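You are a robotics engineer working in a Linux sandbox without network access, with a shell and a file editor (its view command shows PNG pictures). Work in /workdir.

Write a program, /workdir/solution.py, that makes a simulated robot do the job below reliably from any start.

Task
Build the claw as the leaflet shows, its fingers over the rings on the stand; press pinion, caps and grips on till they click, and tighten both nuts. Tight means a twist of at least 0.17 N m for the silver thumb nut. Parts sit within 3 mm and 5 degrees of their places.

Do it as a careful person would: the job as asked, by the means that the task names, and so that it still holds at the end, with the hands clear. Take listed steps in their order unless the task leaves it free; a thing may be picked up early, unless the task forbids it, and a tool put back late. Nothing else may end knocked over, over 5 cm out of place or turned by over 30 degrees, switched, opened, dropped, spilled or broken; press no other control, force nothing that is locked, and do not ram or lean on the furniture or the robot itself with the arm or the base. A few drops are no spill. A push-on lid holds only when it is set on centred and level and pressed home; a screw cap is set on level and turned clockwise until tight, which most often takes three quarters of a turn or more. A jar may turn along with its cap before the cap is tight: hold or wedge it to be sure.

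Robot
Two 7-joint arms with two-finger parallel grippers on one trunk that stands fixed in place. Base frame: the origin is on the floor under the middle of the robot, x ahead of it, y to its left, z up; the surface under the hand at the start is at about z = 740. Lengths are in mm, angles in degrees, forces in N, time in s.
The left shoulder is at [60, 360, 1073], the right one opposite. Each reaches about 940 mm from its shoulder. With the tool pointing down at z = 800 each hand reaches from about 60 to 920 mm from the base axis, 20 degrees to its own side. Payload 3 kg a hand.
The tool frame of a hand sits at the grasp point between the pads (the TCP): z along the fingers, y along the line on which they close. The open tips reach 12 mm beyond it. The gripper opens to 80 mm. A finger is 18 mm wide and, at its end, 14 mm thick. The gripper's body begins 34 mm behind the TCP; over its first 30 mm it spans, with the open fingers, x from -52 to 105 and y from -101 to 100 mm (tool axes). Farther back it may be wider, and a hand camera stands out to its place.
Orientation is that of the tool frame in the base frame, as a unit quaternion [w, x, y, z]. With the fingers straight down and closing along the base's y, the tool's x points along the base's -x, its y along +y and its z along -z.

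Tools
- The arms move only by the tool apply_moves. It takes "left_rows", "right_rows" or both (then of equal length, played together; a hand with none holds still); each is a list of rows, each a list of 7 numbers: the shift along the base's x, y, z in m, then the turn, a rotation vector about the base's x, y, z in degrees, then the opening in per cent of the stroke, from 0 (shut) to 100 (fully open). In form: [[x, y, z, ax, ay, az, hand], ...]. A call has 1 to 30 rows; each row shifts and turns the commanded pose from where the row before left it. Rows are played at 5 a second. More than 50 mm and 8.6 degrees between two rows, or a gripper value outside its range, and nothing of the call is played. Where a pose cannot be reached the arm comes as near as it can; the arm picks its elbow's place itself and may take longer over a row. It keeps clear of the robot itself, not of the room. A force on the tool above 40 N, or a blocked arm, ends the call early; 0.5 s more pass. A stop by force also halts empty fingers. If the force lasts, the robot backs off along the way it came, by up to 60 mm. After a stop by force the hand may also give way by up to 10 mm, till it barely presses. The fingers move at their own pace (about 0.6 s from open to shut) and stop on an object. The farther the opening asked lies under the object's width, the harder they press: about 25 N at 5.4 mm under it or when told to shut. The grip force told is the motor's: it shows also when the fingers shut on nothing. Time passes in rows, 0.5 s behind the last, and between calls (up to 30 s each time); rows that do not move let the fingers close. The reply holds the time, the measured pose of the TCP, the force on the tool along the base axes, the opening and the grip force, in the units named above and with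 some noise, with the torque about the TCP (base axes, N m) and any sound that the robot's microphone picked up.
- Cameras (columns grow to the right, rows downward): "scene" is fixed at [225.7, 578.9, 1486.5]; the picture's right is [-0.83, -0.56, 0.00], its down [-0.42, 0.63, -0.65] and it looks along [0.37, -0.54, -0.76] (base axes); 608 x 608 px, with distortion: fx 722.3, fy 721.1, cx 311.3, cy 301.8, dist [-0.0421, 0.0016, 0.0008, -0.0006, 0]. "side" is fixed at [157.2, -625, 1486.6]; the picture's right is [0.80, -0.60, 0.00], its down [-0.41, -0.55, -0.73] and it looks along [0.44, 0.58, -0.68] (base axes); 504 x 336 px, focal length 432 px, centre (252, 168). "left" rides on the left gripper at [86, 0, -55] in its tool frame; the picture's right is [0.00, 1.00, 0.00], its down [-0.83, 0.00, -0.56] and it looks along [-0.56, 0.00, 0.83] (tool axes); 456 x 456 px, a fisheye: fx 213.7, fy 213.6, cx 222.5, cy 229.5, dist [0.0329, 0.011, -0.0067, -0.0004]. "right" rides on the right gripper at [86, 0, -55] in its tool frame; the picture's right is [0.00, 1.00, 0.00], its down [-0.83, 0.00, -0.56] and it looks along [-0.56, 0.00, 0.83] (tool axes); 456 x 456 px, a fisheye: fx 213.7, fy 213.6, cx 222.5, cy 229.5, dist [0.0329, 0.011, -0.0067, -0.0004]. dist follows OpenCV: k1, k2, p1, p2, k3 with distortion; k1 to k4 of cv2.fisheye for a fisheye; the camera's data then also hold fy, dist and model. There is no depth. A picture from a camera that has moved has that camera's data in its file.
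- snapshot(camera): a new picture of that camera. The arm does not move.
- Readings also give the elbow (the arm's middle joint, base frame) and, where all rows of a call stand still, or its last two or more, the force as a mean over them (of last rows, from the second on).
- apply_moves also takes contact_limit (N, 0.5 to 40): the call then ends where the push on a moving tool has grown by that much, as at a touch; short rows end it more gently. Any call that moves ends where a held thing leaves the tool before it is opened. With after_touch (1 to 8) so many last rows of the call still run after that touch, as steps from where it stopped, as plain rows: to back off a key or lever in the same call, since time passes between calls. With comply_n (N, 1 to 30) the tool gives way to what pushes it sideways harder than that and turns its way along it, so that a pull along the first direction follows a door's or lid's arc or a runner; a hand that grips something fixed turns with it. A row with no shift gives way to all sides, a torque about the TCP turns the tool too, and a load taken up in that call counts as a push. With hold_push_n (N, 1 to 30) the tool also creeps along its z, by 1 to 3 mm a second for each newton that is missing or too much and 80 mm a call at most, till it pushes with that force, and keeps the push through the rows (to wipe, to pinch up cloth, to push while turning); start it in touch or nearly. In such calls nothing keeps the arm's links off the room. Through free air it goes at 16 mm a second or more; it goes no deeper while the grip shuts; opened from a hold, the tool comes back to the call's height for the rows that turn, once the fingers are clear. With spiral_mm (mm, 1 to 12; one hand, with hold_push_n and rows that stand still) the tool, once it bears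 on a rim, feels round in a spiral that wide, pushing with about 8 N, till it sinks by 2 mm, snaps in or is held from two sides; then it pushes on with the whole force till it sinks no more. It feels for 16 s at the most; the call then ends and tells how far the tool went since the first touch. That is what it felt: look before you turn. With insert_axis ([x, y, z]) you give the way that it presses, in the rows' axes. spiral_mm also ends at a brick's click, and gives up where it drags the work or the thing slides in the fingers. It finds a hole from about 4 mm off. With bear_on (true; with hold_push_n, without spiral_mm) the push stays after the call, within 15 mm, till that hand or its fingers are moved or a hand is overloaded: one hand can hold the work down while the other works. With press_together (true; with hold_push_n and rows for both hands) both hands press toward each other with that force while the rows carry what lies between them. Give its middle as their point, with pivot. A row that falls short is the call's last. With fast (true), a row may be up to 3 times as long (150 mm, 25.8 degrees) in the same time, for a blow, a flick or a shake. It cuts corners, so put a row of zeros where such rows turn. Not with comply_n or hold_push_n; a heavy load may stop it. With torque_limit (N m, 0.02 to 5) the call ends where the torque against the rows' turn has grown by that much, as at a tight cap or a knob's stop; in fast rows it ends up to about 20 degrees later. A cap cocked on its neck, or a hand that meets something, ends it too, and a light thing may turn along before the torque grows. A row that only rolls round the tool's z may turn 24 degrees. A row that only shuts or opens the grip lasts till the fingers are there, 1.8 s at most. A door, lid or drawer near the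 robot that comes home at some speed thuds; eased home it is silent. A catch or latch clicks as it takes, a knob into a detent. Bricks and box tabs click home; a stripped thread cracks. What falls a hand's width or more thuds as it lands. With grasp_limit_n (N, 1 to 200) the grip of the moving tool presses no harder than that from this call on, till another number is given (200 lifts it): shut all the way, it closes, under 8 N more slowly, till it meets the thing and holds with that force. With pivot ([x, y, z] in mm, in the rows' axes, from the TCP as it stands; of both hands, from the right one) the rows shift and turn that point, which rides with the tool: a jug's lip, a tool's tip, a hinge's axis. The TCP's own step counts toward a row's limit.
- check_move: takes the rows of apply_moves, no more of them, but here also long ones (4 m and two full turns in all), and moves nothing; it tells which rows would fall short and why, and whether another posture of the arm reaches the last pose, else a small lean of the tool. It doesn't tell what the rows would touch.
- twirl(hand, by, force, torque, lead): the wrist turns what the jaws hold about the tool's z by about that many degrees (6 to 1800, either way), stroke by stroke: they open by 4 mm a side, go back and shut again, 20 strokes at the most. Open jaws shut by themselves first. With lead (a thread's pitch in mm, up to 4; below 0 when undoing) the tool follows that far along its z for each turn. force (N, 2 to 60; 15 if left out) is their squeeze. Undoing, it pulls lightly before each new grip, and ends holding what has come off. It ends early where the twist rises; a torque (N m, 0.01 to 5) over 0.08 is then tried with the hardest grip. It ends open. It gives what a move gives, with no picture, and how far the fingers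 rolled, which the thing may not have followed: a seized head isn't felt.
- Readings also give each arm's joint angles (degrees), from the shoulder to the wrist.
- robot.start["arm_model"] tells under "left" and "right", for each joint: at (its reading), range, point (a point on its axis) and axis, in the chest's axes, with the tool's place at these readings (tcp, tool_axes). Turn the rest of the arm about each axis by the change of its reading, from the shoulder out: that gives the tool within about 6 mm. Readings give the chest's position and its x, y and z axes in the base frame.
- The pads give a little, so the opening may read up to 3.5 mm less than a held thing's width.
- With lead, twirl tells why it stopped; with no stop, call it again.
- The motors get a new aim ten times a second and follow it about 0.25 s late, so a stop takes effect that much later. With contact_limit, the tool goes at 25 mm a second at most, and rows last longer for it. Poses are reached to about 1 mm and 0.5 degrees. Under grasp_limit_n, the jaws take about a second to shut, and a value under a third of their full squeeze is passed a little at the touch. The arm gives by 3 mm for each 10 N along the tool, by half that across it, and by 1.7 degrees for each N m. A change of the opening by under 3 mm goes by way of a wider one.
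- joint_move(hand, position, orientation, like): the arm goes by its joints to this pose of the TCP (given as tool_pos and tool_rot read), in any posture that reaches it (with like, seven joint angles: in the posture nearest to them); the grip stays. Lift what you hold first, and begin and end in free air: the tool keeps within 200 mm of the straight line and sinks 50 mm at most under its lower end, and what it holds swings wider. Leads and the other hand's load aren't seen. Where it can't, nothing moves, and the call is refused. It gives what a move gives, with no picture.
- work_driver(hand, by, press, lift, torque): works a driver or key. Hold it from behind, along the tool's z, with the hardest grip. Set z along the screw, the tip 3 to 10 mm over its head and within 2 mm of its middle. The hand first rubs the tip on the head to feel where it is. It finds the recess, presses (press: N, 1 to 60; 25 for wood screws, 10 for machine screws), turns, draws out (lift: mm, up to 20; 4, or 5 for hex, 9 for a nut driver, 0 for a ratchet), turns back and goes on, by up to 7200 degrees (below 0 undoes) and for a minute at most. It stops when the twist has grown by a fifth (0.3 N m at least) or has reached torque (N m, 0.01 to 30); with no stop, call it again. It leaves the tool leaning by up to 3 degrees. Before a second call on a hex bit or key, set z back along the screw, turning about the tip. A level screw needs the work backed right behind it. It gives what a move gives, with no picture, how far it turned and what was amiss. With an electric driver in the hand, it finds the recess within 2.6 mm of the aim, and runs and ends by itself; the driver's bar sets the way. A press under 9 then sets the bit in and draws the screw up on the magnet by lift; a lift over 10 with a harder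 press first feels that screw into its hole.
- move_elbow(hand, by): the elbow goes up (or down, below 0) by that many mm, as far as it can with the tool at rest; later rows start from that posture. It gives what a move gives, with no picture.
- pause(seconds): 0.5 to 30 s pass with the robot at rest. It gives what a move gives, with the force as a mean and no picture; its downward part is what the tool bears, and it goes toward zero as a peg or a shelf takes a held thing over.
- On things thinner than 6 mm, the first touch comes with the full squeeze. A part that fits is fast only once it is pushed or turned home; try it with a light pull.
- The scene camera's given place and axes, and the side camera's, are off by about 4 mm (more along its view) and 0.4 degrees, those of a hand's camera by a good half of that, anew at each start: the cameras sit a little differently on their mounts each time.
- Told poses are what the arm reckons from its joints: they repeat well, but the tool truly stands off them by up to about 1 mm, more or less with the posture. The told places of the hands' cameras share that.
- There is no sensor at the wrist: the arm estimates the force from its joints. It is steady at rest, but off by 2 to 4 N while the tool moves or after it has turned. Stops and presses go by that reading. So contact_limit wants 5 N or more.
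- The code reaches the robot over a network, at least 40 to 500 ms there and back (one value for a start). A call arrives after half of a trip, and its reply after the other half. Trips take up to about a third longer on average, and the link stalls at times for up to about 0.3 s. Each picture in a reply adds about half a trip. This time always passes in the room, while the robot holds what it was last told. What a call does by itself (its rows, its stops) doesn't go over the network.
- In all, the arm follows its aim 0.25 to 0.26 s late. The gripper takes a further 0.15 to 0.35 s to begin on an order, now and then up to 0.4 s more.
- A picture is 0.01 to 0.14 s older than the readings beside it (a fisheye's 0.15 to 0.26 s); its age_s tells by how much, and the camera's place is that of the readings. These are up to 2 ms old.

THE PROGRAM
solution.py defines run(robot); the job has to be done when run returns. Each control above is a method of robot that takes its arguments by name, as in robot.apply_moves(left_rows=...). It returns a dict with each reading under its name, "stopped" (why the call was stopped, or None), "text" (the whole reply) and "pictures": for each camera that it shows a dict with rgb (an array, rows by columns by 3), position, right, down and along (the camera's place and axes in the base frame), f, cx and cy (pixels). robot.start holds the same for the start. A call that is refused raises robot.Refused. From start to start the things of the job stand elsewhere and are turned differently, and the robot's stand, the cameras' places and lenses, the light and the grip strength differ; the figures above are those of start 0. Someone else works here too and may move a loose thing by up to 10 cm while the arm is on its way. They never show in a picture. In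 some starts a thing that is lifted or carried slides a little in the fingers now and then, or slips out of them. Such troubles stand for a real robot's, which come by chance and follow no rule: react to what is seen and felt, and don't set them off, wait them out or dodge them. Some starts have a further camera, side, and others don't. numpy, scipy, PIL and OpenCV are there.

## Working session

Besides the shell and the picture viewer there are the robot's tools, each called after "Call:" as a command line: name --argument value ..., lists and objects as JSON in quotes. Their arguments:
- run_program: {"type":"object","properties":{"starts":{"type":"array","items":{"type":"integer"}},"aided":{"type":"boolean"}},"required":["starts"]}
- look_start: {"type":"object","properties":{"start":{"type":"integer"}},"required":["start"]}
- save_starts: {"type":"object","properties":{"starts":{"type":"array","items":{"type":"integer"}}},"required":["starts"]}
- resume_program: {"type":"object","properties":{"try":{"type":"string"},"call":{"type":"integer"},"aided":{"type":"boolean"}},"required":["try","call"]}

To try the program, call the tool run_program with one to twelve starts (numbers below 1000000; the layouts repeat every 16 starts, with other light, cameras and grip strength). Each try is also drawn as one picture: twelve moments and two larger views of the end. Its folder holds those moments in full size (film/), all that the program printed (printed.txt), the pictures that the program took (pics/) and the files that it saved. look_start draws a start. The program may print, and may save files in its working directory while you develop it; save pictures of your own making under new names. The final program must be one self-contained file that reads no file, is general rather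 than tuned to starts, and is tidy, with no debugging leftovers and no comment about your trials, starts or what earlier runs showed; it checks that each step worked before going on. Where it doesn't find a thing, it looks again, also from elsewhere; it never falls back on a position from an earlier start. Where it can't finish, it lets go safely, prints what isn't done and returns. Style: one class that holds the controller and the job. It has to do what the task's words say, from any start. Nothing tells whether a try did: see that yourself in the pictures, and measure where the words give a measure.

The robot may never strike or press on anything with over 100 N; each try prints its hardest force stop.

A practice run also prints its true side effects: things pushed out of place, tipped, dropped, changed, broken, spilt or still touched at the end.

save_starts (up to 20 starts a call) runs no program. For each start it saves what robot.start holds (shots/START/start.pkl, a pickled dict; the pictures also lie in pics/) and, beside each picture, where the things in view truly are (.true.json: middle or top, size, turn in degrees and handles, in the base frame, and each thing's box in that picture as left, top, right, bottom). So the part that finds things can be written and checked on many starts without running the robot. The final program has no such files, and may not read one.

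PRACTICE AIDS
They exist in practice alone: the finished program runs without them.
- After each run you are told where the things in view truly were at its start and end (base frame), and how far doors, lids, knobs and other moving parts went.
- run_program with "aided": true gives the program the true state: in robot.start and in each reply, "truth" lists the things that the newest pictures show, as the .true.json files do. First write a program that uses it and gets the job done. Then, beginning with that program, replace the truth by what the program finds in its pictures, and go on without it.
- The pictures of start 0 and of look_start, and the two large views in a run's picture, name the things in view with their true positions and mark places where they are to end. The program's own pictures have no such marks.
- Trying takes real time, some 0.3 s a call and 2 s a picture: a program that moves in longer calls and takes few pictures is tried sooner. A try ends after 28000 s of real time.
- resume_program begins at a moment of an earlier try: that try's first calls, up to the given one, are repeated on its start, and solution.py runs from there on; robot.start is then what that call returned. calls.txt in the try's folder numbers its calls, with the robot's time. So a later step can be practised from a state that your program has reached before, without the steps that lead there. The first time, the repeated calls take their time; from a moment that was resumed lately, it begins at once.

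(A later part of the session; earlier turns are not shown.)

```bash
cd /workdir && cat src/c_vision.py src/e_robot.py
```

```text
# ---------------------------------------------------------------- pictures

def project(lens, points):
    """Pixels of points given in the axes of a hand's fisheye camera."""
    aside = np.hypot(points[..., 0], points[..., 1]) + 1e-9
    angle = np.arctan2(aside, points[..., 2])
    scale = angle * np.polyval(np.r_[lens['dist'][::-1], 1], np.minimum(angle * angle, 2.5)) / aside
    return points[..., :2] * scale[..., None] * (lens['f'], lens['fy']) + (lens['cx'], lens['cy'])


def pixels(view, points):
    return project(view.lens, apply(inverse(view.camera), points))


def sample(image, places, mode=cv2.INTER_LINEAR):
    return cv2.remap(image, places.astype(np.float32), None, mode, borderMode=cv2.BORDER_REPLICATE)


def in_sight(view, points):
    """Which points lie in the picture and are not behind the hand itself."""
    places = pixels(view, points)
    size = np.array(view.rgb.shape[1::-1])
    good = ((places > 5) & (places < size - 6)).all(-1)
    good &= np.linalg.norm(places - (view.lens['cx'], view.lens['cy']), axis=-1) < 1.1 * view.lens['f']
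    eye = apply(inverse(view.tool), view.camera[:3, 3])
    rays = apply(inverse(view.tool), points) - eye + 1e-9
    half = view.width / 2
    blocks = [((-30, -105, -120), (21, 105, -31))]
    for side in (1, -1):
        blocks += [((-9.6, side * (half - 0.3), -5), (9.6, side * (half + 15), 11.8)),
                   ((-11.5, side * (half + 7), -14), (11.5, side * (half + 23), -3.5)),
                   ((-11.5, side * (half + 12), -35), (11.5, side * (half + 28), -13))]
    for corners in blocks:
        first, second = ((np.array(corner) - eye) / rays for corner in corners)
        enter, leave = np.minimum(first, second).max(-1), np.maximum(first, second).min(-1)
        good &= (enter > leave) | (enter > 1) | (leave < 0)
    return good


def outline(view, shape, place, others=()):
    """The edges of a shape at this place that the view shows; others are (shape, place) that may hide them."""
    eye = view.camera[:3, 3]
    points, tangents, weight, ink = edges_seen(shape, apply(inverse(place), eye))
    world = apply(place, points)
    good = in_sight(view, world)
    for other, there in others:
        good &= ~covered(other, apply(inverse(there), world), apply(inverse(there), eye), 1.0)
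    at = pixels(view, world[good])
    ahead = unit(pixels(view, apply(place, points[good] + 0.1 * tangents[good])) - at)
    return SimpleNamespace(view=view, points=points[good], at=at, across=ahead[:, ::-1] * (1, -1),
                           weight=weight[good], ink=ink[good])


def grain(image, floor):
    """Edge direction at each pixel as a doubled angle, of length near 1 wherever the edge is distinct."""
    image = cv2.GaussianBlur(np.log(image + 20), (0, 0), 0.7)
    gx, gy = (cv2.Scharr(image, cv2.CV_32F, *order, scale=1 / 32) for order in ((1, 0), (0, 1)))
    xx, yy, xy = (gx * gx).mean(2), (gy * gy).mean(2), (gx * gy).mean(2)
    power = xx + yy + 1e-12
    return np.dstack([xx - yy, 2 * xy]) / (power + floor * np.sqrt(power))[..., None]


def doubled(normals):
    return np.stack([normals[:, 0] ** 2 - normals[:, 1] ** 2, 2 * normals[:, 0] * normals[:, 1]], -1)


def agreement(views, shape, place, shifts=np.zeros((1, 3)), others=()):
    """How well the pictures' edges follow the shape's, from 0 to 1, for each of these shifts of its place."""
    total, weight = np.zeros(len(shifts)), 5.0
    for view in views:
        seen = outline(view, shape, place, others)
        if len(seen.at):
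            world = apply(place, seen.points)
            slopes = np.stack([pixels(view, world + axis) - seen.at for axis in np.eye(3)])
            field = sample(view.grain, seen.at + np.tensordot(shifts, slopes, 1))
            total += np.tensordot(field, doubled(seen.across) * seen.weight[:, None], 2)
            weight += seen.weight.sum()
    return total / weight


def search(views, shape, places, shifts, others=()):
    """The best shift of each of these places as (agreement, place), the best first."""
    found = []
    for place in places:
        scores = agreement(views, shape, place, shifts, others)
        found.append((scores.max(), pose(*shifts[scores.argmax()]) @ place))
    return sorted(found, key=lambda item: -item[0])


def lattice(reach, step, first=(1, 0, 0), second=(0, 1, 0)):
    ticks = np.arange(-int(reach / step), int(reach / step) + 1) * step
    return (ticks[:, None, None] * np.array(first) + ticks[:, None] * np.array(second)).reshape(-1, 3)


def snap_to_edges(seen, reach):
    """Moves each outline point across its edge to the nearest clear step or stroke in the picture."""
    steps = np.arange(-reach - 4, reach + 4.01, 0.25)
    profile = sample(seen.view.rgb, seen.at[:, None] + seen.across[:, None] * steps[:, None], cv2.INTER_CUBIC)
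    slope = 4 * np.sqrt((ndimage.gaussian_filter1d(profile, 2, axis=1, order=1) ** 2).mean(2))
    bend = -20 * ndimage.gaussian_filter1d(profile.mean(2), 4.5, axis=1, order=2, mode='nearest', truncate=6)
    answer = np.where(seen.ink[:, None] == 0, slope, bend * seen.ink[:, None])[:, 15:-15]
    steps, middle = steps[16:-16], answer[:, 1:-1]
    peaks = (middle > answer[:, :-2]) & (middle >= answer[:, 2:]) & (middle > 0)
    best = (peaks * middle * np.exp(-0.8 * (steps / reach) ** 2)).argmax(1)
    rows = np.arange(len(best))
    before, peak, after = (answer[rows, best + i] for i in range(3))
    offset = steps[best] + np.clip(0.125 * (before - after) / (before - 2 * peak + after - 1e-9), -0.25, 0.25)
    seen.at = seen.at + seen.across * offset[:, None]
    parallel = (sample(seen.view.grain, seen.at[None])[0] * doubled(seen.across)).sum(1)
    parallel = np.where(seen.ink == 0, np.clip(parallel * 1.5, 0, 1), 1)
    faint = np.clip(profile.mean((1, 2)) / 20 - 1.5, 1, 4)
    seen.trust = peaks[rows, best] * parallel * peak ** 2 / (peak ** 2 + faint ** 2)


def refine(views, shape, place, slack, others=(), prior=None, frame=None):
    """Fits a shape to the pictures' edges, straying from the prior by about the slack (in the frame's six axes).

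    Returns the place and the share of the outline that lies on an edge.
    """
    prior = place if prior is None else prior
    state = untwist(inverse(prior) @ place)
    local = np.eye(4) if frame is None else inverse(frame) @ prior
    strays = np.array([untwist(local @ twist(axis) @ inverse(local)) for axis in np.eye(6)]) / np.maximum(slack, 1e-3)
    stiffness, share = strays @ strays.T, 0.0
    for reach in (3, 2, 1.5, 1.25):
        found = [outline(view, shape, prior @ twist(state), others) for view in views]
        found = [seen for seen in found if len(seen.at)]
        if not found:
            break
        for seen in found:
            snap_to_edges(seen, reach)

        def misses(trial):
            return np.concatenate([((pixels(seen.view, apply(prior @ twist(trial), seen.points)) - seen.at)
                                    * seen.across).sum(1) for seen in found])

        weight = np.concatenate([seen.weight for seen in found])
        trust = weight * np.concatenate([seen.trust for seen in found])
        miss = misses(state)
        slopes = np.stack([(misses(state + 0.01 * axis) - miss) / 0.01 for axis in np.eye(6)], 1)
        for _ in range(5):
            pull = slopes.T * trust / (1 + (miss / (0.3 * reach)) ** 2) / 0.5 ** 2
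            step = -np.linalg.solve(pull @ slopes + stiffness, pull @ miss + stiffness @ state)
            state, miss = state + step, miss + slopes @ step
        share = (trust * np.exp(-(miss / 0.8) ** 2)).sum() / (weight.sum() + 3)
    return prior @ twist(state), share


def fit_held(view, kind, held):
    """The place in the tool of a part that was gripped so, and the share of its outline that lies on an edge."""
    shape, place, jaw_plane = SHAPES[kind], view.tool @ held, view.tool[:3, ::2].T
    if kind == 'pinion':
        place = search([view], shape, [place @ pose(yaw=yaw) for yaw in range(-8, 9)], lattice(0, 1))[0][1]
    if PERIODS[kind] < 180:
        seen, share = refine([view], shape, place, (0.2, 0.2, 0.5, 0.3, 0.3, kind == 'pinion'))
        return inverse(view.tool) @ seen, share
    slack = 0.2 if kind == 'servo' else 0.6, 0.3, 0.3, 0.3, 0.3, 1
    seen, share = refine([view], shape, place, slack, frame=view.tool)
    tipped = [view.tool @ pose(z=8, pitch=pitch) @ pose(z=-8) @ held for pitch in range(-8, 9)]
    start = search([view], shape, tipped, lattice(3.5, 0.5, *jaw_plane))[0][1]
    slid, better = refine([view], shape, start, (2, 0.3, 2, 0.3, 3, 1), prior=place, frame=view.tool)
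    if better > share + 0.04:
        seen, share = slid, better
    return inverse(view.tool) @ seen, share


def pad_edges(width):
    """Points on the edges of the dark jaw pads (tool axes), and a step off the pad from each."""
    points, outward = [], []
    for side in (1, -1):
        for start, end, off in (((9, 9, -2.5), (9, 9, 8.5), (0, 1, 0)), ((6, 8, -4.5), (-7, 8, -4.5), (0, 1, 0)),
                                ((9, 1, 10.6), (9, 7.5, 10.6), (0, 0, 1)),
                                ((-8.3, 1.5, -4.5), (-8.3, 6.5, -4.5), (-1, 0, 0))):
            points.append((np.linspace(start, end, 12) + (0.3, width / 2, -1.5)) * (1, side, 1))
            outward.append(np.tile(np.multiply(off, (1, side, 1)), (12, 1)))
    return np.array(points), np.array(outward)


def fit_mount(views, mount):
    """Shifts the camera's mount, and turns it about the tool's z, till the pads lie as in the pictures."""
    image = cv2.GaussianBlur(np.mean([view.rgb.mean(2) for view in views], 0), (0, 0), 0.6)
    points, outward = pad_edges(np.mean([view.width for view in views]))

    def moved(state):
        return pose(yaw=state[3]) @ mount @ pose(*state[:3])

    def places(state, where=points):
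        return project(views[0].lens, apply(inverse(moved(state)), where))

    state = np.zeros(4)
    across = unit(np.gradient(places(state), axis=1))[..., ::-1] * (1, -1)
    across *= np.sign((across * (places(state, points + outward) - places(state))).sum(-1, keepdims=True))
    across = across.reshape(-1, 2)
    shifts = np.mgrid[-7:7.1:0.5, -7:7.1:0.5, -12:12.1:1].reshape(3, -1).T
    at = project(views[0].lens, apply(inverse(mount), points.reshape(-1, 3)) - shifts[:, None])
    contrast = np.log((sample(image, at + 1.2 * across) + 10) / (sample(image, at - 1.2 * across) + 10))
    state[:3] = shifts[np.minimum(contrast, 0.6).sum(1).argmax()]
    steps = np.arange(-1.5, 1.51, 0.125)
    for _ in range(4):
        at = places(state).reshape(-1, 2)
        line = at[:, None] + across[:, None] * steps[:, None]
        rise = np.subtract(*(sample(image, line + half * across[:, None], cv2.INTER_CUBIC) for half in (0.5, -0.5)))
        top = np.maximum(rise - 0.75 * rise.max(1, keepdims=True), 0)
        offset = top @ steps / (top.sum(1) + 1e-6)
        weight = np.clip(rise.max(1) / 10, 0, 1) / np.sqrt(1 + (offset / 0.5) ** 2)
        slopes = np.stack([((places(state + 0.01 * axis).reshape(-1, 2) - at) * across).sum(1) / 0.01
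                           for axis in np.eye(4)], 1)
        state += np.linalg.lstsq(slopes * weight[:, None], offset * weight, rcond=None)[0]
    return moved(state)


def tune_mount(views, mount, stand):
    """Corrects the mount till all views put the stand in one level place; returns the mount and that place."""
    seen = []
    for view in views:
        place = search([view], SHAPES['stand'], [stand], lattice(6, 0.5))[0][1]
        seen.append(inverse(view.camera) @ refine([view], SHAPES['stand'], place, (3, 3, 3, 1, 1, 3))[0])

    def misses(state):
        apart = [untwist(inverse(stand @ pose(*state[6:])) @ view.tool @ twist(state[:6]) @ mount @ local)
                 for view, local in zip(views, seen)]
        return np.append(np.divide(apart, (0.15, 0.15, 0.3, 0.1, 0.1, 0.1)), state[:6] / (0.3, 0.3, 0.01, 1, 1, 0.01))

    state = least_squares(misses, np.zeros(10)).x
    return twist(state[:6]) @ mount, stand @ pose(*state[6:])


# ---------------------------------------------------------------- the arms

HANDS = {'left': 1, 'right': -1}
DOWN = pose(pitch=180)
MOUNT = pose(85.6, 0, -54.7, pitch=-34.25) @ pose(yaw=90)


def pointing(x, y, z, yaw=0.0, tilt=0.0):
    """A tool pose: fingers down, the camera toward the robot at yaw 0, and lowered by the tilt."""
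    return pose(x, y, z, yaw, -tilt) @ DOWN


def raised(tool, by):
    return pose(z=by) @ tool


def shoulder(hand):
    return np.array([60, 360 * HANDS[hand], 1073])


def coordinates(hand, tool):
    """A tool pose as position, lean (a level rotation vector) and yaw, the yaw unwound as the wrist's joint has it."""
    axis = tool[:3, 2]
    tip = np.r_[unit(np.array([axis[1], -axis[0]])) * np.degrees(np.arccos(np.clip(-axis[2], -1, 1))), 0]
    middle = mid_yaw(hand, tool)
    yaw = heading(twist(np.r_[0, 0, 0, -tip]) @ tool @ DOWN)
    return np.r_[tool[:3, 3], tip[:2], middle + wrap(yaw - middle)]


def from_coordinates(values):
    return twist(np.r_[values[:5], 0]) @ pose(yaw=values[5]) @ DOWN


def bearing(hand, tool):
    x, y, _ = apply(tool, (0, 0, -207)) - shoulder(hand)
    return np.degrees(np.arctan2(y, x))


def mid_yaw(hand, tool):
    """The yaw at which the wrist is in the middle of its roll."""
    return bearing(hand, tool) - 45 * HANDS[hand]


def wrist_roll(hand, tool):
    return coordinates(hand, tool)[5] - mid_yaw(hand, tool)


def spare_reach(hand, tool):
    """How much farther the arm could stretch at this pose."""
    x, y, z = (shoulder(hand) - tool[:3, 3]) @ tool[:3, :3]
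    return 719 - np.hypot(np.hypot(x, y) - 88, z + 207)


def block(x0, x1, y0, y1, z0, z1, step):
    """Points on the faces of a box."""
    ticks = [np.linspace(low, high, int(abs(high - low) / step) + 2) for low, high in ((x0, x1), (y0, y1), (z0, z1))]
    points = np.stack(np.meshgrid(*ticks, indexing='ij'), -1)
    skin = np.ones(points.shape[:3], bool)
    skin[1:-1, 1:-1, 1:-1] = False
    return points[skin]


JAW = np.vstack([block(-9, 9, 0, 14, -4.5, 12, 3)] + [block(-11, 11, out - 10, out, z - 2, z, 3.5)
                                                      for z, out in ((-8, 17), (-13, 21), (-19, 26), (-27, 28))])
PALM = np.vstack([block(-30, 23, -106, 106, -64, -31, 6), block(-55, -27, -20, 20, -64, -39, 6),
                  block(20, 111, -20, 20, -80, -44, 6), block(-45, 45, -100, 100, -100, -70, 20)])
WRIST = 60 * unit(block(-1, 1, -1, 1, -1, 0, 0.25))


def clearance(hand, tool, things, width=70, margin=10, spare=0.5):
    """The least distance from the table and from things of a hand whose jaws shut by the margin onto this width."""
    wrist = np.r_[88 * unit(apply(inverse(tool), shoulder(hand))[:2]), -207]
    palm = np.vstack([apply(tool, PALM), WRIST + apply(tool, wrist)])
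    height = palm[:, 2].min() - TABLE + 1
    if height < 0:
        return height
    jaw = JAW * (1 + (spare - 0.5) / 9, 1, 1)
    jaw[:, 1] += width / 2 + np.interp(JAW[:, 1], (0, 14), (1.7, margin / 2 + spare))
    return min(height, gap(np.vstack([apply(tool, jaw), apply(tool, jaw * (1, -1, 1)), palm]), things))


def strain(hand, tool):
    """A cost that grows toward the ends of the arm's reach and roll, on the far side, and as the wrist straightens."""
    stretch, across = spare_reach(hand, tool), max(-apply(tool, [(0, 0, 0), (0, 0, -207)])[:, 1] * HANDS[hand])
    if stretch < 2 or across > 220:
        return np.inf
    roll = abs(wrist_roll(hand, tool))
    if roll > 156:
        return np.inf
    outward = np.degrees(np.arcsin(tool[:2, 2] @ polar(1, bearing(hand, tool))))
    return (max(25 - stretch, 0) ** 2 / 50 + roll / 80 + max(roll - 124, 0) / 6 + max(across - 60, 0) / 30
            + max(outward - 20, 0) ** 2 / 40)


def in_reach(hand, tool):
    """The pose drawn toward the shoulder as far as the arm needs it."""
    return pose(*polar(min(spare_reach(hand, tool) - 15, 0), bearing(hand, tool))) @ tool


def settling(kind, ups):
    """A cost for a part to tip from each of these ways up (in its axes) into each resting pose, upright being best."""
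    if PERIODS[kind] < 180:
        ups = np.c_[-np.hypot(ups[:, 0], ups[:, 1]), np.zeros(len(ups)), ups[:, 2]]
    resting = np.array(RESTS[kind])[:, 2, :3]
    return np.degrees(np.arccos(np.clip(ups @ resting.T, -1, 1)) + np.arccos(np.clip(resting[:, 2], -1, 1)) / 1.7)


def grasps(kind, place, fitting):
    """The ways to take a part that lies at this place, for fitting it or just for moving it.

    Each is (cost, tool, width, aside); with aside, the tool stands that far off and one jaw sweeps the part in.
    """
    upright = lean(place) < 4
    floor = apply(place, SHAPES[kind].points)[:, 2].min()
    ups = np.array([pointing(0, 0, 0, 0, tilt)[2, :3] for tilt in range(-45, 26, 5)])
    for spot in HOLDS[kind]:
        if fitting and (spot.cost is None or not upright):
            continue
        x, y, z = apply(place, (spot.x, spot.y, (spot.low + spot.high) / 2))
        if spot.yaw is not None:
            across = (place @ pose(yaw=spot.yaw, roll=spot.roll))[:3, 1]
            yaws = np.degrees(np.arctan2(-across[0], across[1])) + np.array([0, 180] if abs(across[2]) < 0.5 else [])
        elif abs(place[2, 2]) > 0.85:
            yaws = heading(place) + np.arange(0, 360, 12 if fitting else 6)
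        else:
            yaws = np.degrees(np.arctan2(place[1, 2], place[0, 2])) + np.array([0, 180])
        low = max(place[2, 3] + spot.low, TABLE + 0.4) if upright else max(floor + 1.3, z - 6)
        top = place[2, 3] + spot.high if upright else z + 4
        off_centre = np.hypot(*(SHAPES[kind].centre[:2] - (spot.x, spot.y)))
        own = spot.cost if fitting else off_centre / 6 + 15 * (spot.width < 8)
        tilts = [0] if fitting and kind == 'nut' else range(-50, 51, 5)
        stances = list(product([0] if fitting else (0, -6, 6, -12, 12), (0, 2.2, 3.5, 6), [0]))
        if not fitting and off_centre < 9:
            stances += product([0], [1.2], np.array([-1, -0.5, 0.5, 1]) * (70 - spot.width) / 2)
        for tilt, (roll, up, aside) in product(tilts, stances):
            slant = abs(np.sin(np.radians(roll)))
            lost = up + slant * (spot.width + 16)
            bite = top - low - lost
            corner = 12 * np.cos(np.radians(tilt)) + 9 * abs(np.sin(np.radians(tilt))) + slant * (spot.width / 2 + 17)
            cost = own + abs(tilt) / 4 + tilt / 10 + tilt ** 2 / 100 + 12 * lost / max(bite, 1) + abs(aside)
            for back, yaw in enumerate(yaws if bite > (4 if fitting else 2.3) else ()):
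                tool = pose(x, y, low + up + corner, yaw, -tilt, roll) @ pose(y=aside - roll / 5.7) @ DOWN
                if fitting:
                    crooked = 4 * (back and PERIODS[kind] == 360)
                else:
                    held = tool[:3, :3].T @ place[:3, :3]
                    crooked = 30 * abs(held[1, 2]) + (1 + lean(place) / 90) * settling(kind, ups @ held).min()
                yield cost + crooked, tool, spot.width, aside


# Ways for the jaws to stand round a part, the tightest last: cost, margin, room to spare and the clearance due.
TAKING = [(0, 10, 2.5, 0.9), (1, 6, 2.5, 0.9), (5, 3.6, 2.5, 0.9),
          (8, 6, 0.5, 0.9), (12, 3.6, 0.5, 0.9), (80, 3.6, 0.5, -0.5)]
LEAVING = [(0, 10, 0.5, 0.9), (2, 6, 0.5, 0.9), (6, 3.6, 0.5, 0.9)]
BRUSHING = [(2, 2.4, 0.5, -1.5)]
# The heights from which the hand looks at a part before it takes it.
LOOKS = 65, 22


def room(hand, tool, width, things, choices):
    """The cost and the opening with which the jaws are clear of things round a part of this width."""
    def clear(choice):
        return clearance(hand, tool, things, width, *choice[1:3]) > choice[3]

    if not clear(choices[-1]):
        return np.inf, None
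    cost, margin, _, _ = next(filter(clear, choices))
    return cost, width + margin


def alike(tool, other):
    """Whether two tool poses put the jaws in much the same place."""
    return np.linalg.norm(apply(tool - other, (0, 0, 10))) < 6 and abs(tool[:3, 1] @ other[:3, 1]) > 0.9


def slides(part, shift, things):
    """Whether a part can be pushed along by this shift without meeting any of the things."""
    points = apply(raised(part.place, 1.5), SHAPES[part.kind].points)
    return gap(np.vstack([points + share * shift for share in np.linspace(0, 1, 12)]), things) > 1


def plan_carry(part, goals, around, there, focus, misses):
    """The cheapest way to take a part from among the things around it and, with goals, to set it at one of them."""
    best = SimpleNamespace(part=part, cost=np.inf)
    ways = sorted(grasps(part.kind, part.place, bool(goals)), key=lambda item: item[0])
    for (own, tool, width, aside), hand in product(ways, HANDS):
        if own >= best.cost:
            break
        cost = own + strain(hand, tool) + 15 * sum(alike(tool, miss) for miss in misses)
        if cost >= best.cost:
            continue
        grasp = inverse(part.place) @ tool
        affordable = [choice for choice in TAKING if cost + choice[0] < best.cost]
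        extra, opening = room(hand, tool, width + 2 * abs(aside), around + solids([part]), affordable)
        if not opening or aside and not slides(part, 2 * aside * tool[:3, 1], around):
            continue
        extra += 8 * sum(hidden(part, raised(tool, height), there) for height in LOOKS)
        plan = dict(part=part, hand=hand, grasp=grasp, width=width, aside=aside, opening=opening)
        if not goals and cost + extra < best.cost:
            best = SimpleNamespace(**plan, cost=cost + extra)
        for turn, goal in goals.items():
            end = goal @ grasp
            total = cost + extra + strain(hand, end) + np.linalg.norm((end @ MOUNT)[:2, 3] - focus[:2]) / 60
            if total < best.cost:
                more, release = room(hand, end, width, there, LEAVING + BRUSHING * (part.kind == 'servo'))
                if total + more < best.cost:
                    best = SimpleNamespace(**plan, cost=total + more, turn=turn, release=release)
    return best


def plan_rest(hand, kind, held, opening, spot, yaw):
    """The tool pose that lays a held part at this spot, as upright as it can and at about this yaw, and its place."""
    points = apply(held, SHAPES[kind].points)
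    hull = np.vstack([points, JAW + (0, opening / 2, 1), PALM])
    found = []
    for turn, tilt in product(range(0, 360, 15), np.arange(-50, 51, 2.5)):
        tool = pointing(0, 0, 0, turn, tilt)
        x, y, _ = spot - apply(tool @ held, SHAPES[kind].centre)
        tool = pose(x, y, TABLE - apply(tool, hull)[:, 2].min()) @ tool
        fall = apply(tool, points)[:, 2].min() - TABLE
        askew = abs(wrap(heading(tool @ held) - yaw, max(PERIODS[kind], 1)))
        outward = tool[:2, 2] @ polar(1, bearing(hand, tool))
        costs = settling(kind, (tool @ held)[2:3, :3])[0] + 2 * fall + askew / 20 + 5 * outward + strain(hand, tool)
        found.append((costs.min(), tool, RESTS[kind][costs.argmin()]))
    _, tool, rest = min(found, key=lambda item: item[0])
    if PERIODS[kind] < 180 and lean(rest) > 1:
        return tool, pose(*spot, heading(tool @ held @ pose(pitch=-90))) @ rest
    return tool, pose(*spot, heading(tool @ held @ inverse(rest))) @ rest


def plan_reach(place, yaws, things, width):
    """The hand and the tool pose that most easily bring the fingertips to this place, at one of these yaws."""
    found = []
    for hand, yaw, tilt in product(HANDS, yaws, range(-36, 37, 9)):
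        tool = raised(place @ pointing(0, 0, 0, yaw, tilt) @ pose(z=-12), abs(tilt) / 6)
        cramped = max(-clearance(hand, tool, things, width), 0)
        found.append((abs(tilt) / 3 + strain(hand, tool) + 10 * cramped, hand, tool))
    return min(found, key=lambda item: item[0])[1:]
```

```bash
cd /workdir && cat src/d_table.py
```

```text
# ---------------------------------------------------------------- the table from above

TABLE = 740.0
DECK = TABLE + 48
CORNER = np.array([260, -624])
SIZE = (800, 1248)


def whiten(views):
    """Gives each view the gain that turns the table's wood to a grey of 1."""
    for hand in {view.hand for view in views}:
        own = [view for view in views if view.hand == hand]
        colours = np.vstack([cv2.blur(view.rgb, (5, 5))[30:260:5, 120:340:5].reshape(-1, 3) for view in own]) + 1
        tints = np.log(colours[:, ::2] / colours[:, 1:2])
        warm = (tints[:, 0] - tints[:, 1] > 0.05) & (colours[:, 1] > 50)
        wood = np.median(colours[warm, 1]) * np.exp(np.insert(np.median(tints[warm], 0), 1, 0))
        for view in own:
            view.wood = wood


def from_above(views, heights):
    """The views blended on a surface, a pixel to the mm: its tints, and the grain of its edges."""
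    ground = level(np.mgrid[3.5:SIZE[0]:8, 3.5:SIZE[1]:8].reshape(2, -1).T + CORNER, np.min(heights))
    ground = ground.reshape(SIZE[0] // 8, -1, 3)
    above = np.broadcast_to(np.float32(heights - np.min(heights)), SIZE)
    total = np.full(SIZE + (6,), 1e-12, np.float32) * np.float32((1, 1, 1, 0, 0, 1))
    for view in views:
        steep = unit(view.camera[:3, 3] - ground)[..., 2]
        steep *= (steep > 0.55) & ndimage.binary_erosion(in_sight(view, ground))
        for rows, columns in ndimage.find_objects(np.uint8(steep > 0)):
            fine = np.s_[8 * rows.start:8 * rows.stop, 8 * columns.start:8 * columns.stop]
            low, high = (pixels(view, ground[rows, columns] + (0, 0, z)) for z in (0, 1))
            places, slopes, share = (cv2.resize(np.float32(item), None, fx=8, fy=8)
                                     for item in (low, high - low, steep[rows, columns] ** 14))
            image = sample(view.rgb, places + slopes * above[fine][..., None])
            layers = [image / np.float32(view.wood), grain(image, 0.02), np.ones_like(share)]
            total[fine] += np.dstack(layers) * share[..., None]
    total /= total[..., 5:]
    tints = tint(cv2.blur(total[..., :3], (3, 3)))
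    tints[..., 2] -= lighting(tints)
    return SimpleNamespace(tints=tints, grain=total[..., 3:5] * np.float32((-1, 1)))


def lighting(tints):
    """The lightness of the wood round each pixel."""
    coarse = tints[4::8, 4::8]
    wood = np.float32((np.abs(coarse[..., :2]) < (0.05, 0.07)).all(-1) & coarse[..., :2].any(-1))
    light, weight = (cv2.GaussianBlur(layer, (0, 0), 6) for layer in (coarse[..., 2] * wood, wood))
    return cv2.resize(light / (weight + 1e-3), None, fx=8, fy=8)


def tint(colours):
    """Redness, blueness and lightness, as logarithms."""
    red, green, blue = np.moveaxis(np.log(np.maximum(colours, 0) + 0.08), -1, 0)
    return np.stack([red - green, blue - green, (red + green + blue) / 3], -1)


def likeness(tints, kind):
    shades = np.float32(COLOURS[kind]).reshape(-1, 2, 3)
    return np.exp(-0.5 * np.min([(((tints - colour) / spread) ** 2).sum(-1) for colour, spread in shades], 0))


def nearest(views, point, count):
    """The views that show this point from closest by."""
    seeing = [view for view in views if in_sight(view, np.array([point]))[0]]
    return sorted(seeing, key=lambda view: np.linalg.norm(view.camera[:3, 3] - point))[:count]


def paint(canvas, polygon, value):
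    cv2.fillPoly(canvas, [np.round((polygon[:, 1::-1] - CORNER[::-1]) * 16).astype(np.int32)], value, shift=4)


def best_rectangle(weights, length, width, yaws):
    """The place of the rectangle that holds most of the weights and has least of them round it."""
    small = cv2.resize(weights.astype(np.float32), None, fx=0.25, fy=0.25, interpolation=cv2.INTER_AREA)
    cells = level(np.mgrid[-45:46, -45:46].reshape(2, -1).T * 4, 0)
    found = []
    for yaw in yaws:
        outside = (np.abs(apply(pose(yaw=-yaw), cells)[:, :2]) - (length / 2, width / 2)).max(1)
        sums = cv2.filter2D(small, -1, ((outside < 0) * 2.0 - (outside < 12)).reshape(91, 91))
        x, y = np.array(np.unravel_index(sums.argmax(), sums.shape)) * 4 + 1.5 + CORNER
        found.append((sums.max(), pose(x, y, TABLE, yaw)))
    return max(found, key=lambda item: item[0])[1]


def find_trays(views):
    """The two trays, as (shape, place)."""
    tints, trays = from_above(views, TABLE + 7).tints, []
    for kind in ('blue tray', 'dark tray'):
        place = best_rectangle(likeness(tints, kind), 246, 218, range(-90, 90, 3))
        close = nearest(views, place[:3, 3], 4)
        place = search(close, SHAPES[kind], [place @ pose(yaw=yaw) for yaw in (-1, 0, 1)], lattice(3, 1))[0][1]
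        trays.append((SHAPES[kind], refine(close, SHAPES[kind], place, (3, 3, 0, 0, 0, 2))[0]))
    return trays


def find_stand(views, trays):
    """The place of the stand, and the share of its outline that was seen."""
    dark = likeness(from_above(views, DECK).tints, 'stand')
    for _, place in trays:
        paint(dark, apply(place, level(box(-140, 140, -125, 125), 0)), 0)
    middle = best_rectangle(dark, 150, 116, range(-45, 46, 3))
    close = nearest(views, middle[:3, 3], 3)
    places = [middle @ pose(yaw=yaw) @ pose(-13, 0, DECK - TABLE) for yaw in np.arange(-7.5, 8, 0.75)]
    place = search(close, SHAPES['stand'], places, lattice(16, 1))[0][1]
    return refine(close, SHAPES['stand'], place, (3, 3, 0, 0, 0, 2))


def find_leaflet(views, stand):
    """The middle of the leaflet's foot, which is where the paper begins beyond the stand."""
    tints = from_above(views, TABLE).tints
    paper = np.minimum(tints[..., 2], 0.6) + 2 * np.minimum(tints[..., 1] - tints[..., 0], 0.15)
    grid = np.stack(np.meshgrid(np.arange(150, 330), np.arange(-380, 381, 4), [0], indexing='ij'), -1)[:, :, 0]
    found = []
    for yaw in np.arange(-12, 12.1, 0.5):
        frame = pose(*stand[:2, 3], TABLE, yaw)
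        strip = sample(paper, (apply(frame, grid)[..., :2] - CORNER)[..., ::-1])
        rise = ndimage.uniform_filter1d(np.clip(strip[4:] - strip[:-4], -0.3, 0.3), 105, axis=1, mode='constant')
        row, column = np.unravel_index(rise.argmax(), rise.shape)
        found.append((rise.max(), frame @ pose(*grid[row + 2, column])))
    foot, slope = max(found, key=lambda item: item[0])[1], pose(pitch=-63)
    sheet = search(views, SHAPES['sheet'], [foot @ slope], lattice(10, 1))[0][1]
    sheet = refine(views, SHAPES['sheet'], sheet, (3, 3, 0, 0, 0, 1), frame=foot)[0]
    return sheet @ inverse(slope)


def cells_of(points):
    return tuple(np.moveaxis(np.clip(points[..., :2] - CORNER + 0.5, 0, np.array(SIZE) - 1).astype(int), -1, 0))


def relief_of(things):
    """The heights of the table and of upright things on it."""
    relief = np.full(SIZE, TABLE, np.float32)
    tops = [apply(place, level(body.outline, body.high)) for shape, place in things for body in shape.prisms]
    for top in sorted(tops, key=lambda points: points[0, 2]):
        paint(relief, top, top[0, 2])
    return relief


def lyings(relief, kind, place):
    """The ways in which the part may lie here: flat on most of the ground under it, or over a step in it."""
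    centre, points = apply(place, SHAPES[kind].centre), apply(place, SHAPES[kind].points)
    lifts, low = relief[cells_of(points)] - points[:, 2], points[:, 2].min()
    ground = np.percentile(relief[cells_of(points[points[:, 2] < low + 1.5])], 50, method='nearest')
    found = [pose(z=ground - low) @ place]
    faces = ConvexHull(np.vstack([np.c_[(points - centre)[:, :2], lifts], (0, 0, lifts.min() - 50)])).equations
    faces = faces[faces[:, 2] > 0.75]
    for spot in ((0, 0), (3, 0), (-3, 0), (0, 3), (0, -3))[:5 * len(faces)]:
        x, y, z, offset = faces[((faces[:, :2] @ spot + faces[:, 3]) / faces[:, 2]).argmax()]
        tip = unit(np.array([-y, x, 0])) * np.degrees(np.arccos(min(z, 1)))
        lying = twist(np.r_[centre - (0, 0, offset / z), tip]) @ pose(*-centre) @ place
        if all(np.abs(untwist(inverse(other) @ lying)).max() > 1.5 for other in found):
            found.append(lying)
    return found


def inside_of(kind):
    """Points just under the top of a part's main body, beside the label if it has one."""
    body = SHAPES[kind].prisms[0]
    points = np.argwhere(body.depth[::6, ::6] > (0 if kind == 'pinion' else 2)) * 6 * SHAPES[kind].cell + body.corner
    return level(points[(points[:, 0] > -2) | (kind != 'servo')], body.high - 2)


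@lru_cache
def core_of(kind):
    """Points just under the faces of a part."""
    points, normals = surface(SHAPES[kind], 90)
    return points - 1.5 * normals


def colour_match(views, kind, place):
    """How much of the part's silhouette has the part's colour, from 0 to 1."""
    points = apply(place, inside_of(kind))
    likes = [likeness(tint(sample(view.rgb, pixels(view, points)[None])[0] / view.wood), kind)[in_sight(view, points)]
             for view in views]
    return np.mean(np.concatenate(likes + [[0]]) > 0.08)


def sightings(layer, kind, rest, allowed, count):
    """Places where the table, seen from above, shows the part's colour and its outline in this resting pose."""
    points, tangents, _, _ = edges_seen(SHAPES[kind], apply(inverse(rest), (0, 0, 1e4)))
    points, tangents, inner = apply(rest, points), tangents @ rest[:3, :3].T, apply(rest, inside_of(kind))
    height = 2 * round(np.percentile(points[:, 2], 60) / 2)
    some = np.flatnonzero(np.abs(points[:, 2] - height) < 5)
    some = some[::len(some) // 70 + 1]
    top = layer(height)
    grains, colour = top.grain.view(np.complex64)[..., 0], np.minimum(1.5 * likeness(top.tints, kind) ** 0.5, 1)
    radius = np.linalg.norm(points[:, :2], axis=1).max()
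    period = max(PERIODS[kind], 1) if abs(rest[2, 2]) > 0.99 else 360
    yaws = np.arange(0, period, min(130 / radius, 9 if period > 36 else 4))
    busy = np.abs(cv2.blur(np.abs(grains), (int(radius) + 8,) * 2))
    gate = (cv2.blur(colour, (11, 11)) * busy ** 0.5 * allowed).ravel()
    middles = np.flatnonzero(gate > 0.1)
    middles = np.sort(middles[np.argsort(-gate[middles])[:min(500000 // len(yaws), 30000)]])

    def under(image, offsets):
        return image.take(middles[:, None] + np.round(offsets[:, :2]).astype(int) @ (SIZE[1], 1), mode='clip')

    scores = []
    for yaw in yaws:
        wanted = doubled(apply(pose(yaw=yaw + 90), tangents[some])) @ (1, -1j)
        edges = (under(grains, apply(pose(yaw=yaw), points[some])) @ np.complex64(wanted / np.abs(wanted).sum())).real
        filled = under(colour, apply(pose(yaw=yaw), inner[::len(inner) // 24 + 1])).mean(1)
        scores.append((edges + (0.5 if kind == 'pinion' else 0.02)) * filled ** 2)
    scores, middles, places = np.array(scores), np.stack(np.unravel_index(middles, SIZE), -1) + CORNER, []
    while len(places) < count and scores.max(initial=0) > 0.05:
        turn, best = np.unravel_index(scores.argmax(), scores.shape)
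        places.append(pose(*middles[best], 0, yaws[turn]) @ rest)
        scores[np.ix_(np.abs(wrap(yaws - yaws[turn], period)) < 90,
                      np.linalg.norm(middles - middles[best], axis=1) < max(10, 0.7 * radius))] = 0
    return places


def fit_part(views, kind, rest, places, reach, others=()):
    """Fits a part within this reach of the best of some places, which may be tipped off its resting pose."""
    shape, fits = SHAPES[kind], []
    turn = 5 if PERIODS[kind] or abs(rest[2, 2]) < 0.99 else 0
    for place in places:
        tipped = lean(place @ inverse(rest)) > 1
        turns = [place @ pose(yaw=yaw) for yaw in (range(-18, 18, 3) if kind == 'pinion' else [0])]
        start = search(views, shape, turns, lattice(reach, 0.5), others)[0][1]
        slack = (3, 3, 0.5, 2, 2, turn) if tipped else (3, 3, 0, 0, 0, turn)
        fitted, share = refine(views, shape, start, slack, others, frame=pose(*apply(start, shape.centre)))
        turned = pose(yaw=heading(fitted @ inverse(place))) @ rest
        share *= (0.9 if tipped else 1) * (1.4 if kind == 'pinion' else 1)
        fits.append(SimpleNamespace(kind=kind, place=fitted, share=share, moves=0,
                                    rest=pose(*apply(fitted, shape.centre) - apply(turned, shape.centre)) @ turned))
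    part = max(fits, key=lambda fit: fit.share)
    part.score = part.share * colour_match(views, kind, part.place) ** 0.5 * (1 if lean(rest) < 0.01 else 0.8)
    return part


def fit_overturned(view, part):
    """The best fit of a part near its place, among all its resting poses."""
    shape, fits = SHAPES[part.kind], []
    foot = pose(*middle_of(part)[:2], apply(part.place, shape.points)[:, 2].min())
    yaws = np.arange(0, 360, 180 / np.ptp(shape.points, axis=0).max())
    for rest in RESTS[part.kind]:
        best = search([view], shape, [foot @ pose(yaw=yaw) @ rest for yaw in yaws], lattice(8, 1))[:3]
        fits += [fit_part([view], part.kind, place, [place], 1) for _, place in best]
    return max(fits, key=lambda fit: fit.share)


def shows_hole(view, part):
    """Whether a cap or grip has a dark spot where its closed top should be."""
    top = part.place @ pose(z=SHAPES[part.kind].prisms[-1].high)
    circles = apply(top, [level(arc(0, 0, radius), 0) for radius in (1.2, 4.3)])
    middle, ring = np.median(sample(view.rgb, pixels(view, circles)).mean(2), 1) + 3
    return unit(apply(inverse(top), view.camera[:3, 3]))[2] > 0.5 and middle < 0.8 * ring


def find_parts(views, relief, wanted, floor, upright=False):
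    """All that may be a wanted part on ground of about this height; upright leaves out those that lie otherwise."""
    layer = lru_cache(2)(lambda height: from_above(views, np.clip(relief, floor, floor + 4) + height))
    allowed, found = (relief >= floor) & (relief < floor + 12.3), []
    for kind, count in wanted.items():
        for rest in RESTS[kind][:1 if upright else None]:
            for place in sightings(layer, kind, rest, allowed, count + 4):
                close = nearest(views, apply(place, SHAPES[kind].centre) + (0, 0, floor), 4)
                close = [view for view in close if view.hand == close[0].hand]
                found.append(fit_part(close[:3], kind, place, lyings(relief, kind, place), 2.5))
    return found


def patches(view, kind, known):
    """A picture that is 1 in patches of the part's colour, -1 outside them, and 0 on the known things."""
    tints = tint(cv2.blur(view.rgb, (3, 3)) / view.wood)
    rivals = [likeness(tints, other) for other in COLOURS if COLOURS[other] != COLOURS[kind]]
    own = ndimage.binary_opening(likeness(tints, kind) > np.max(rivals, 0).clip(0.003))
    labels, _ = ndimage.label(ndimage.binary_closing(own, iterations=2))
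    own = (np.bincount(labels.ravel()) < 4 * np.ptp(SHAPES[kind].points, axis=0).max() ** 2)[labels] & (labels > 0)
    image = np.float32(own)
    if kind == 'servo':
        foot_or_label = likeness(tints, 'grip') + likeness(tints, 'dark tray') + likeness(tints, 'cap') > 0.2
        own = own | foot_or_label & (ndimage.distance_transform_edt(~own) < 25)
        image = np.maximum(image, np.float32(0.4 * own))
    for shape, place in known:
        for body, share in product(shape.prisms, (0, 0.5, 1)):
            rim = apply(place, level(body.outline, body.low + share * (body.high - body.low)))
            cv2.fillPoly(image, [np.int32(pixels(view, rim) + 0.5)], 0)
    return cv2.GaussianBlur(image - ~own, (0, 0), 1.5)


def wander(views, images, relief, shape, middles, random):
    """Poses of a shape's middle, the best first, that have wandered at random till the shape covers the patches."""
    points, normals = surface(shape, 90)

    def cover(middles, turns):
        axes = turns.transpose(0, 2, 1)
        world, facing = middles[:, None] + (points - shape.centre) @ axes, normals @ axes
        total = -np.clip(relief[cells_of(world)] - world[..., 2] - 1, 0, 8) / 4
        for view, image in zip(views, images):
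            toward = facing @ unit(view.camera[:3, 3] - middles)[..., None]
            total += np.maximum(toward[..., 0], 0) * sample(image, pixels(view, world))
        return total.mean(1)

    turns = Rotation.from_quat(random.normal(size=(len(middles), 4))).as_matrix()
    scores = cover(middles, turns)
    radii = np.sqrt(points.var(0).sum() - points.var(0))
    for step, count in np.geomspace((10, len(middles)), (0.7, 150), 300):
        shifts, spins = step * random.normal(size=(2, len(scores), 3)) * random.random((2, len(scores), 1))
        moved, turned = middles + shifts, turns @ Rotation.from_rotvec(spins / radii).as_matrix()
        tried = cover(moved, turned)
        better = (tried > scores) & (moved[:, 2] < DECK + 40)
        middles[better], turns[better], scores[better] = moved[better], turned[better], tried[better]
        middles, turns, scores = (item[np.argsort(-scores)[:int(count)]] for item in (middles, turns, scores))
    while True:
        best = scores.argmax()
        yield np.vstack([np.c_[turns[best], middles[best]], (0, 0, 0, 1)])
        scores[(np.linalg.norm(middles - middles[best], axis=1) < 6) & ((turns * turns[best]).sum((1, 2)) > 2.8)] -= 9


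def find_tumbled(views, relief, kind, point, known):
    """All that may be this part at any slant near a point: it is laid over patches of its colour, then onto edges."""
    shape, random = SHAPES[kind], np.random.default_rng(0)
    images = [patches(view, kind, known) for view in views]

    def coloured(points):
        return np.mean([(sample(image, pixels(view, points)) > -0.1) & in_sight(view, points)
                        for view, image in zip(views, images)], 0)

    def fit(middle):
        place = middle @ pose(roll=180 * (kind in TWO_FACED and lean(middle) > 90)) @ pose(*-shape.centre)
        place = search(views, shape, [place], np.mgrid[-3:4, -3:4, -6:7].reshape(3, -1).T)[0][1]
        place = refine(views, shape, place, (2, 2, 2, 8, 8, 8), frame=middle)[0]
        part, points = fit_part(views, kind, place, [place], 1), apply(place, shape.points)
        likely = (0.8 - lean(place) / 2500) * (1 if points[:, 2].min() > TABLE - 3 else 0.5)
        part.score = part.share * likely * min(1.4 * coloured(apply(place, core_of(kind))[None]).mean(), 1) ** 2
        return part

    def refit(part, change):
        return fit(part.place @ pose(*shape.centre) @ change)

    spots = random.uniform((-135, -135, 2), (135, 135, 85), (400, 400, 3)) + (*point[:2], TABLE)
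    spots = spots[(coloured(spots) > 0.6) & (spots[..., 2] > relief[cells_of(spots)])]
    if not len(spots):
        return []
    middles = wander(views, images, relief, shape, random.choice(spots, 2000), random)
    found = [fit(middle) for middle in islice(middles, 10)]
    found += [refit(part, pose(roll=roll)) for part in found[:1] + best_of(found, 2) for roll in range(30, 360, 30)]
    for _ in range(20):
        found.append(refit(*best_of(found, 1), twist(random.normal(0, (1, 1, 1, 8, 8, 5)))))
    return found


def best_of(parts, count):
    return sorted(parts, key=lambda part: -part.score)[:count]


def middle_of(part):
    return apply(part.place, SHAPES[part.kind].centre)


def hidden(part, tool, things):
    """Whether these things hide much of a part from the camera of a hand at this pose."""
    points, eye = apply(part.place, SHAPES[part.kind].points[::11]), (tool @ MOUNT)[:3, 3]
    behind = [covered(shape, apply(inverse(place), points), apply(inverse(place), eye), -1) for shape, place in things]
    return np.any(behind, 0).mean() > 0.4


def showing(views, part, things):
    """The score of a part in those of the pictures that show its place well; 1 where none does."""
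    middle = middle_of(part)
    close = [view for view in nearest(views, middle, 3)
             if unit(view.camera[:3, 3] - middle)[2] > 0.65 and not hidden(part, view.tool, things)]
    return max((fit_part([view], part.kind, part.rest, [part.place], 2.5).score for view in close), default=1)


def solids(parts, frame=np.eye(4)):
    return [(SHAPES[part.kind], frame @ part.place) for part in parts]
```

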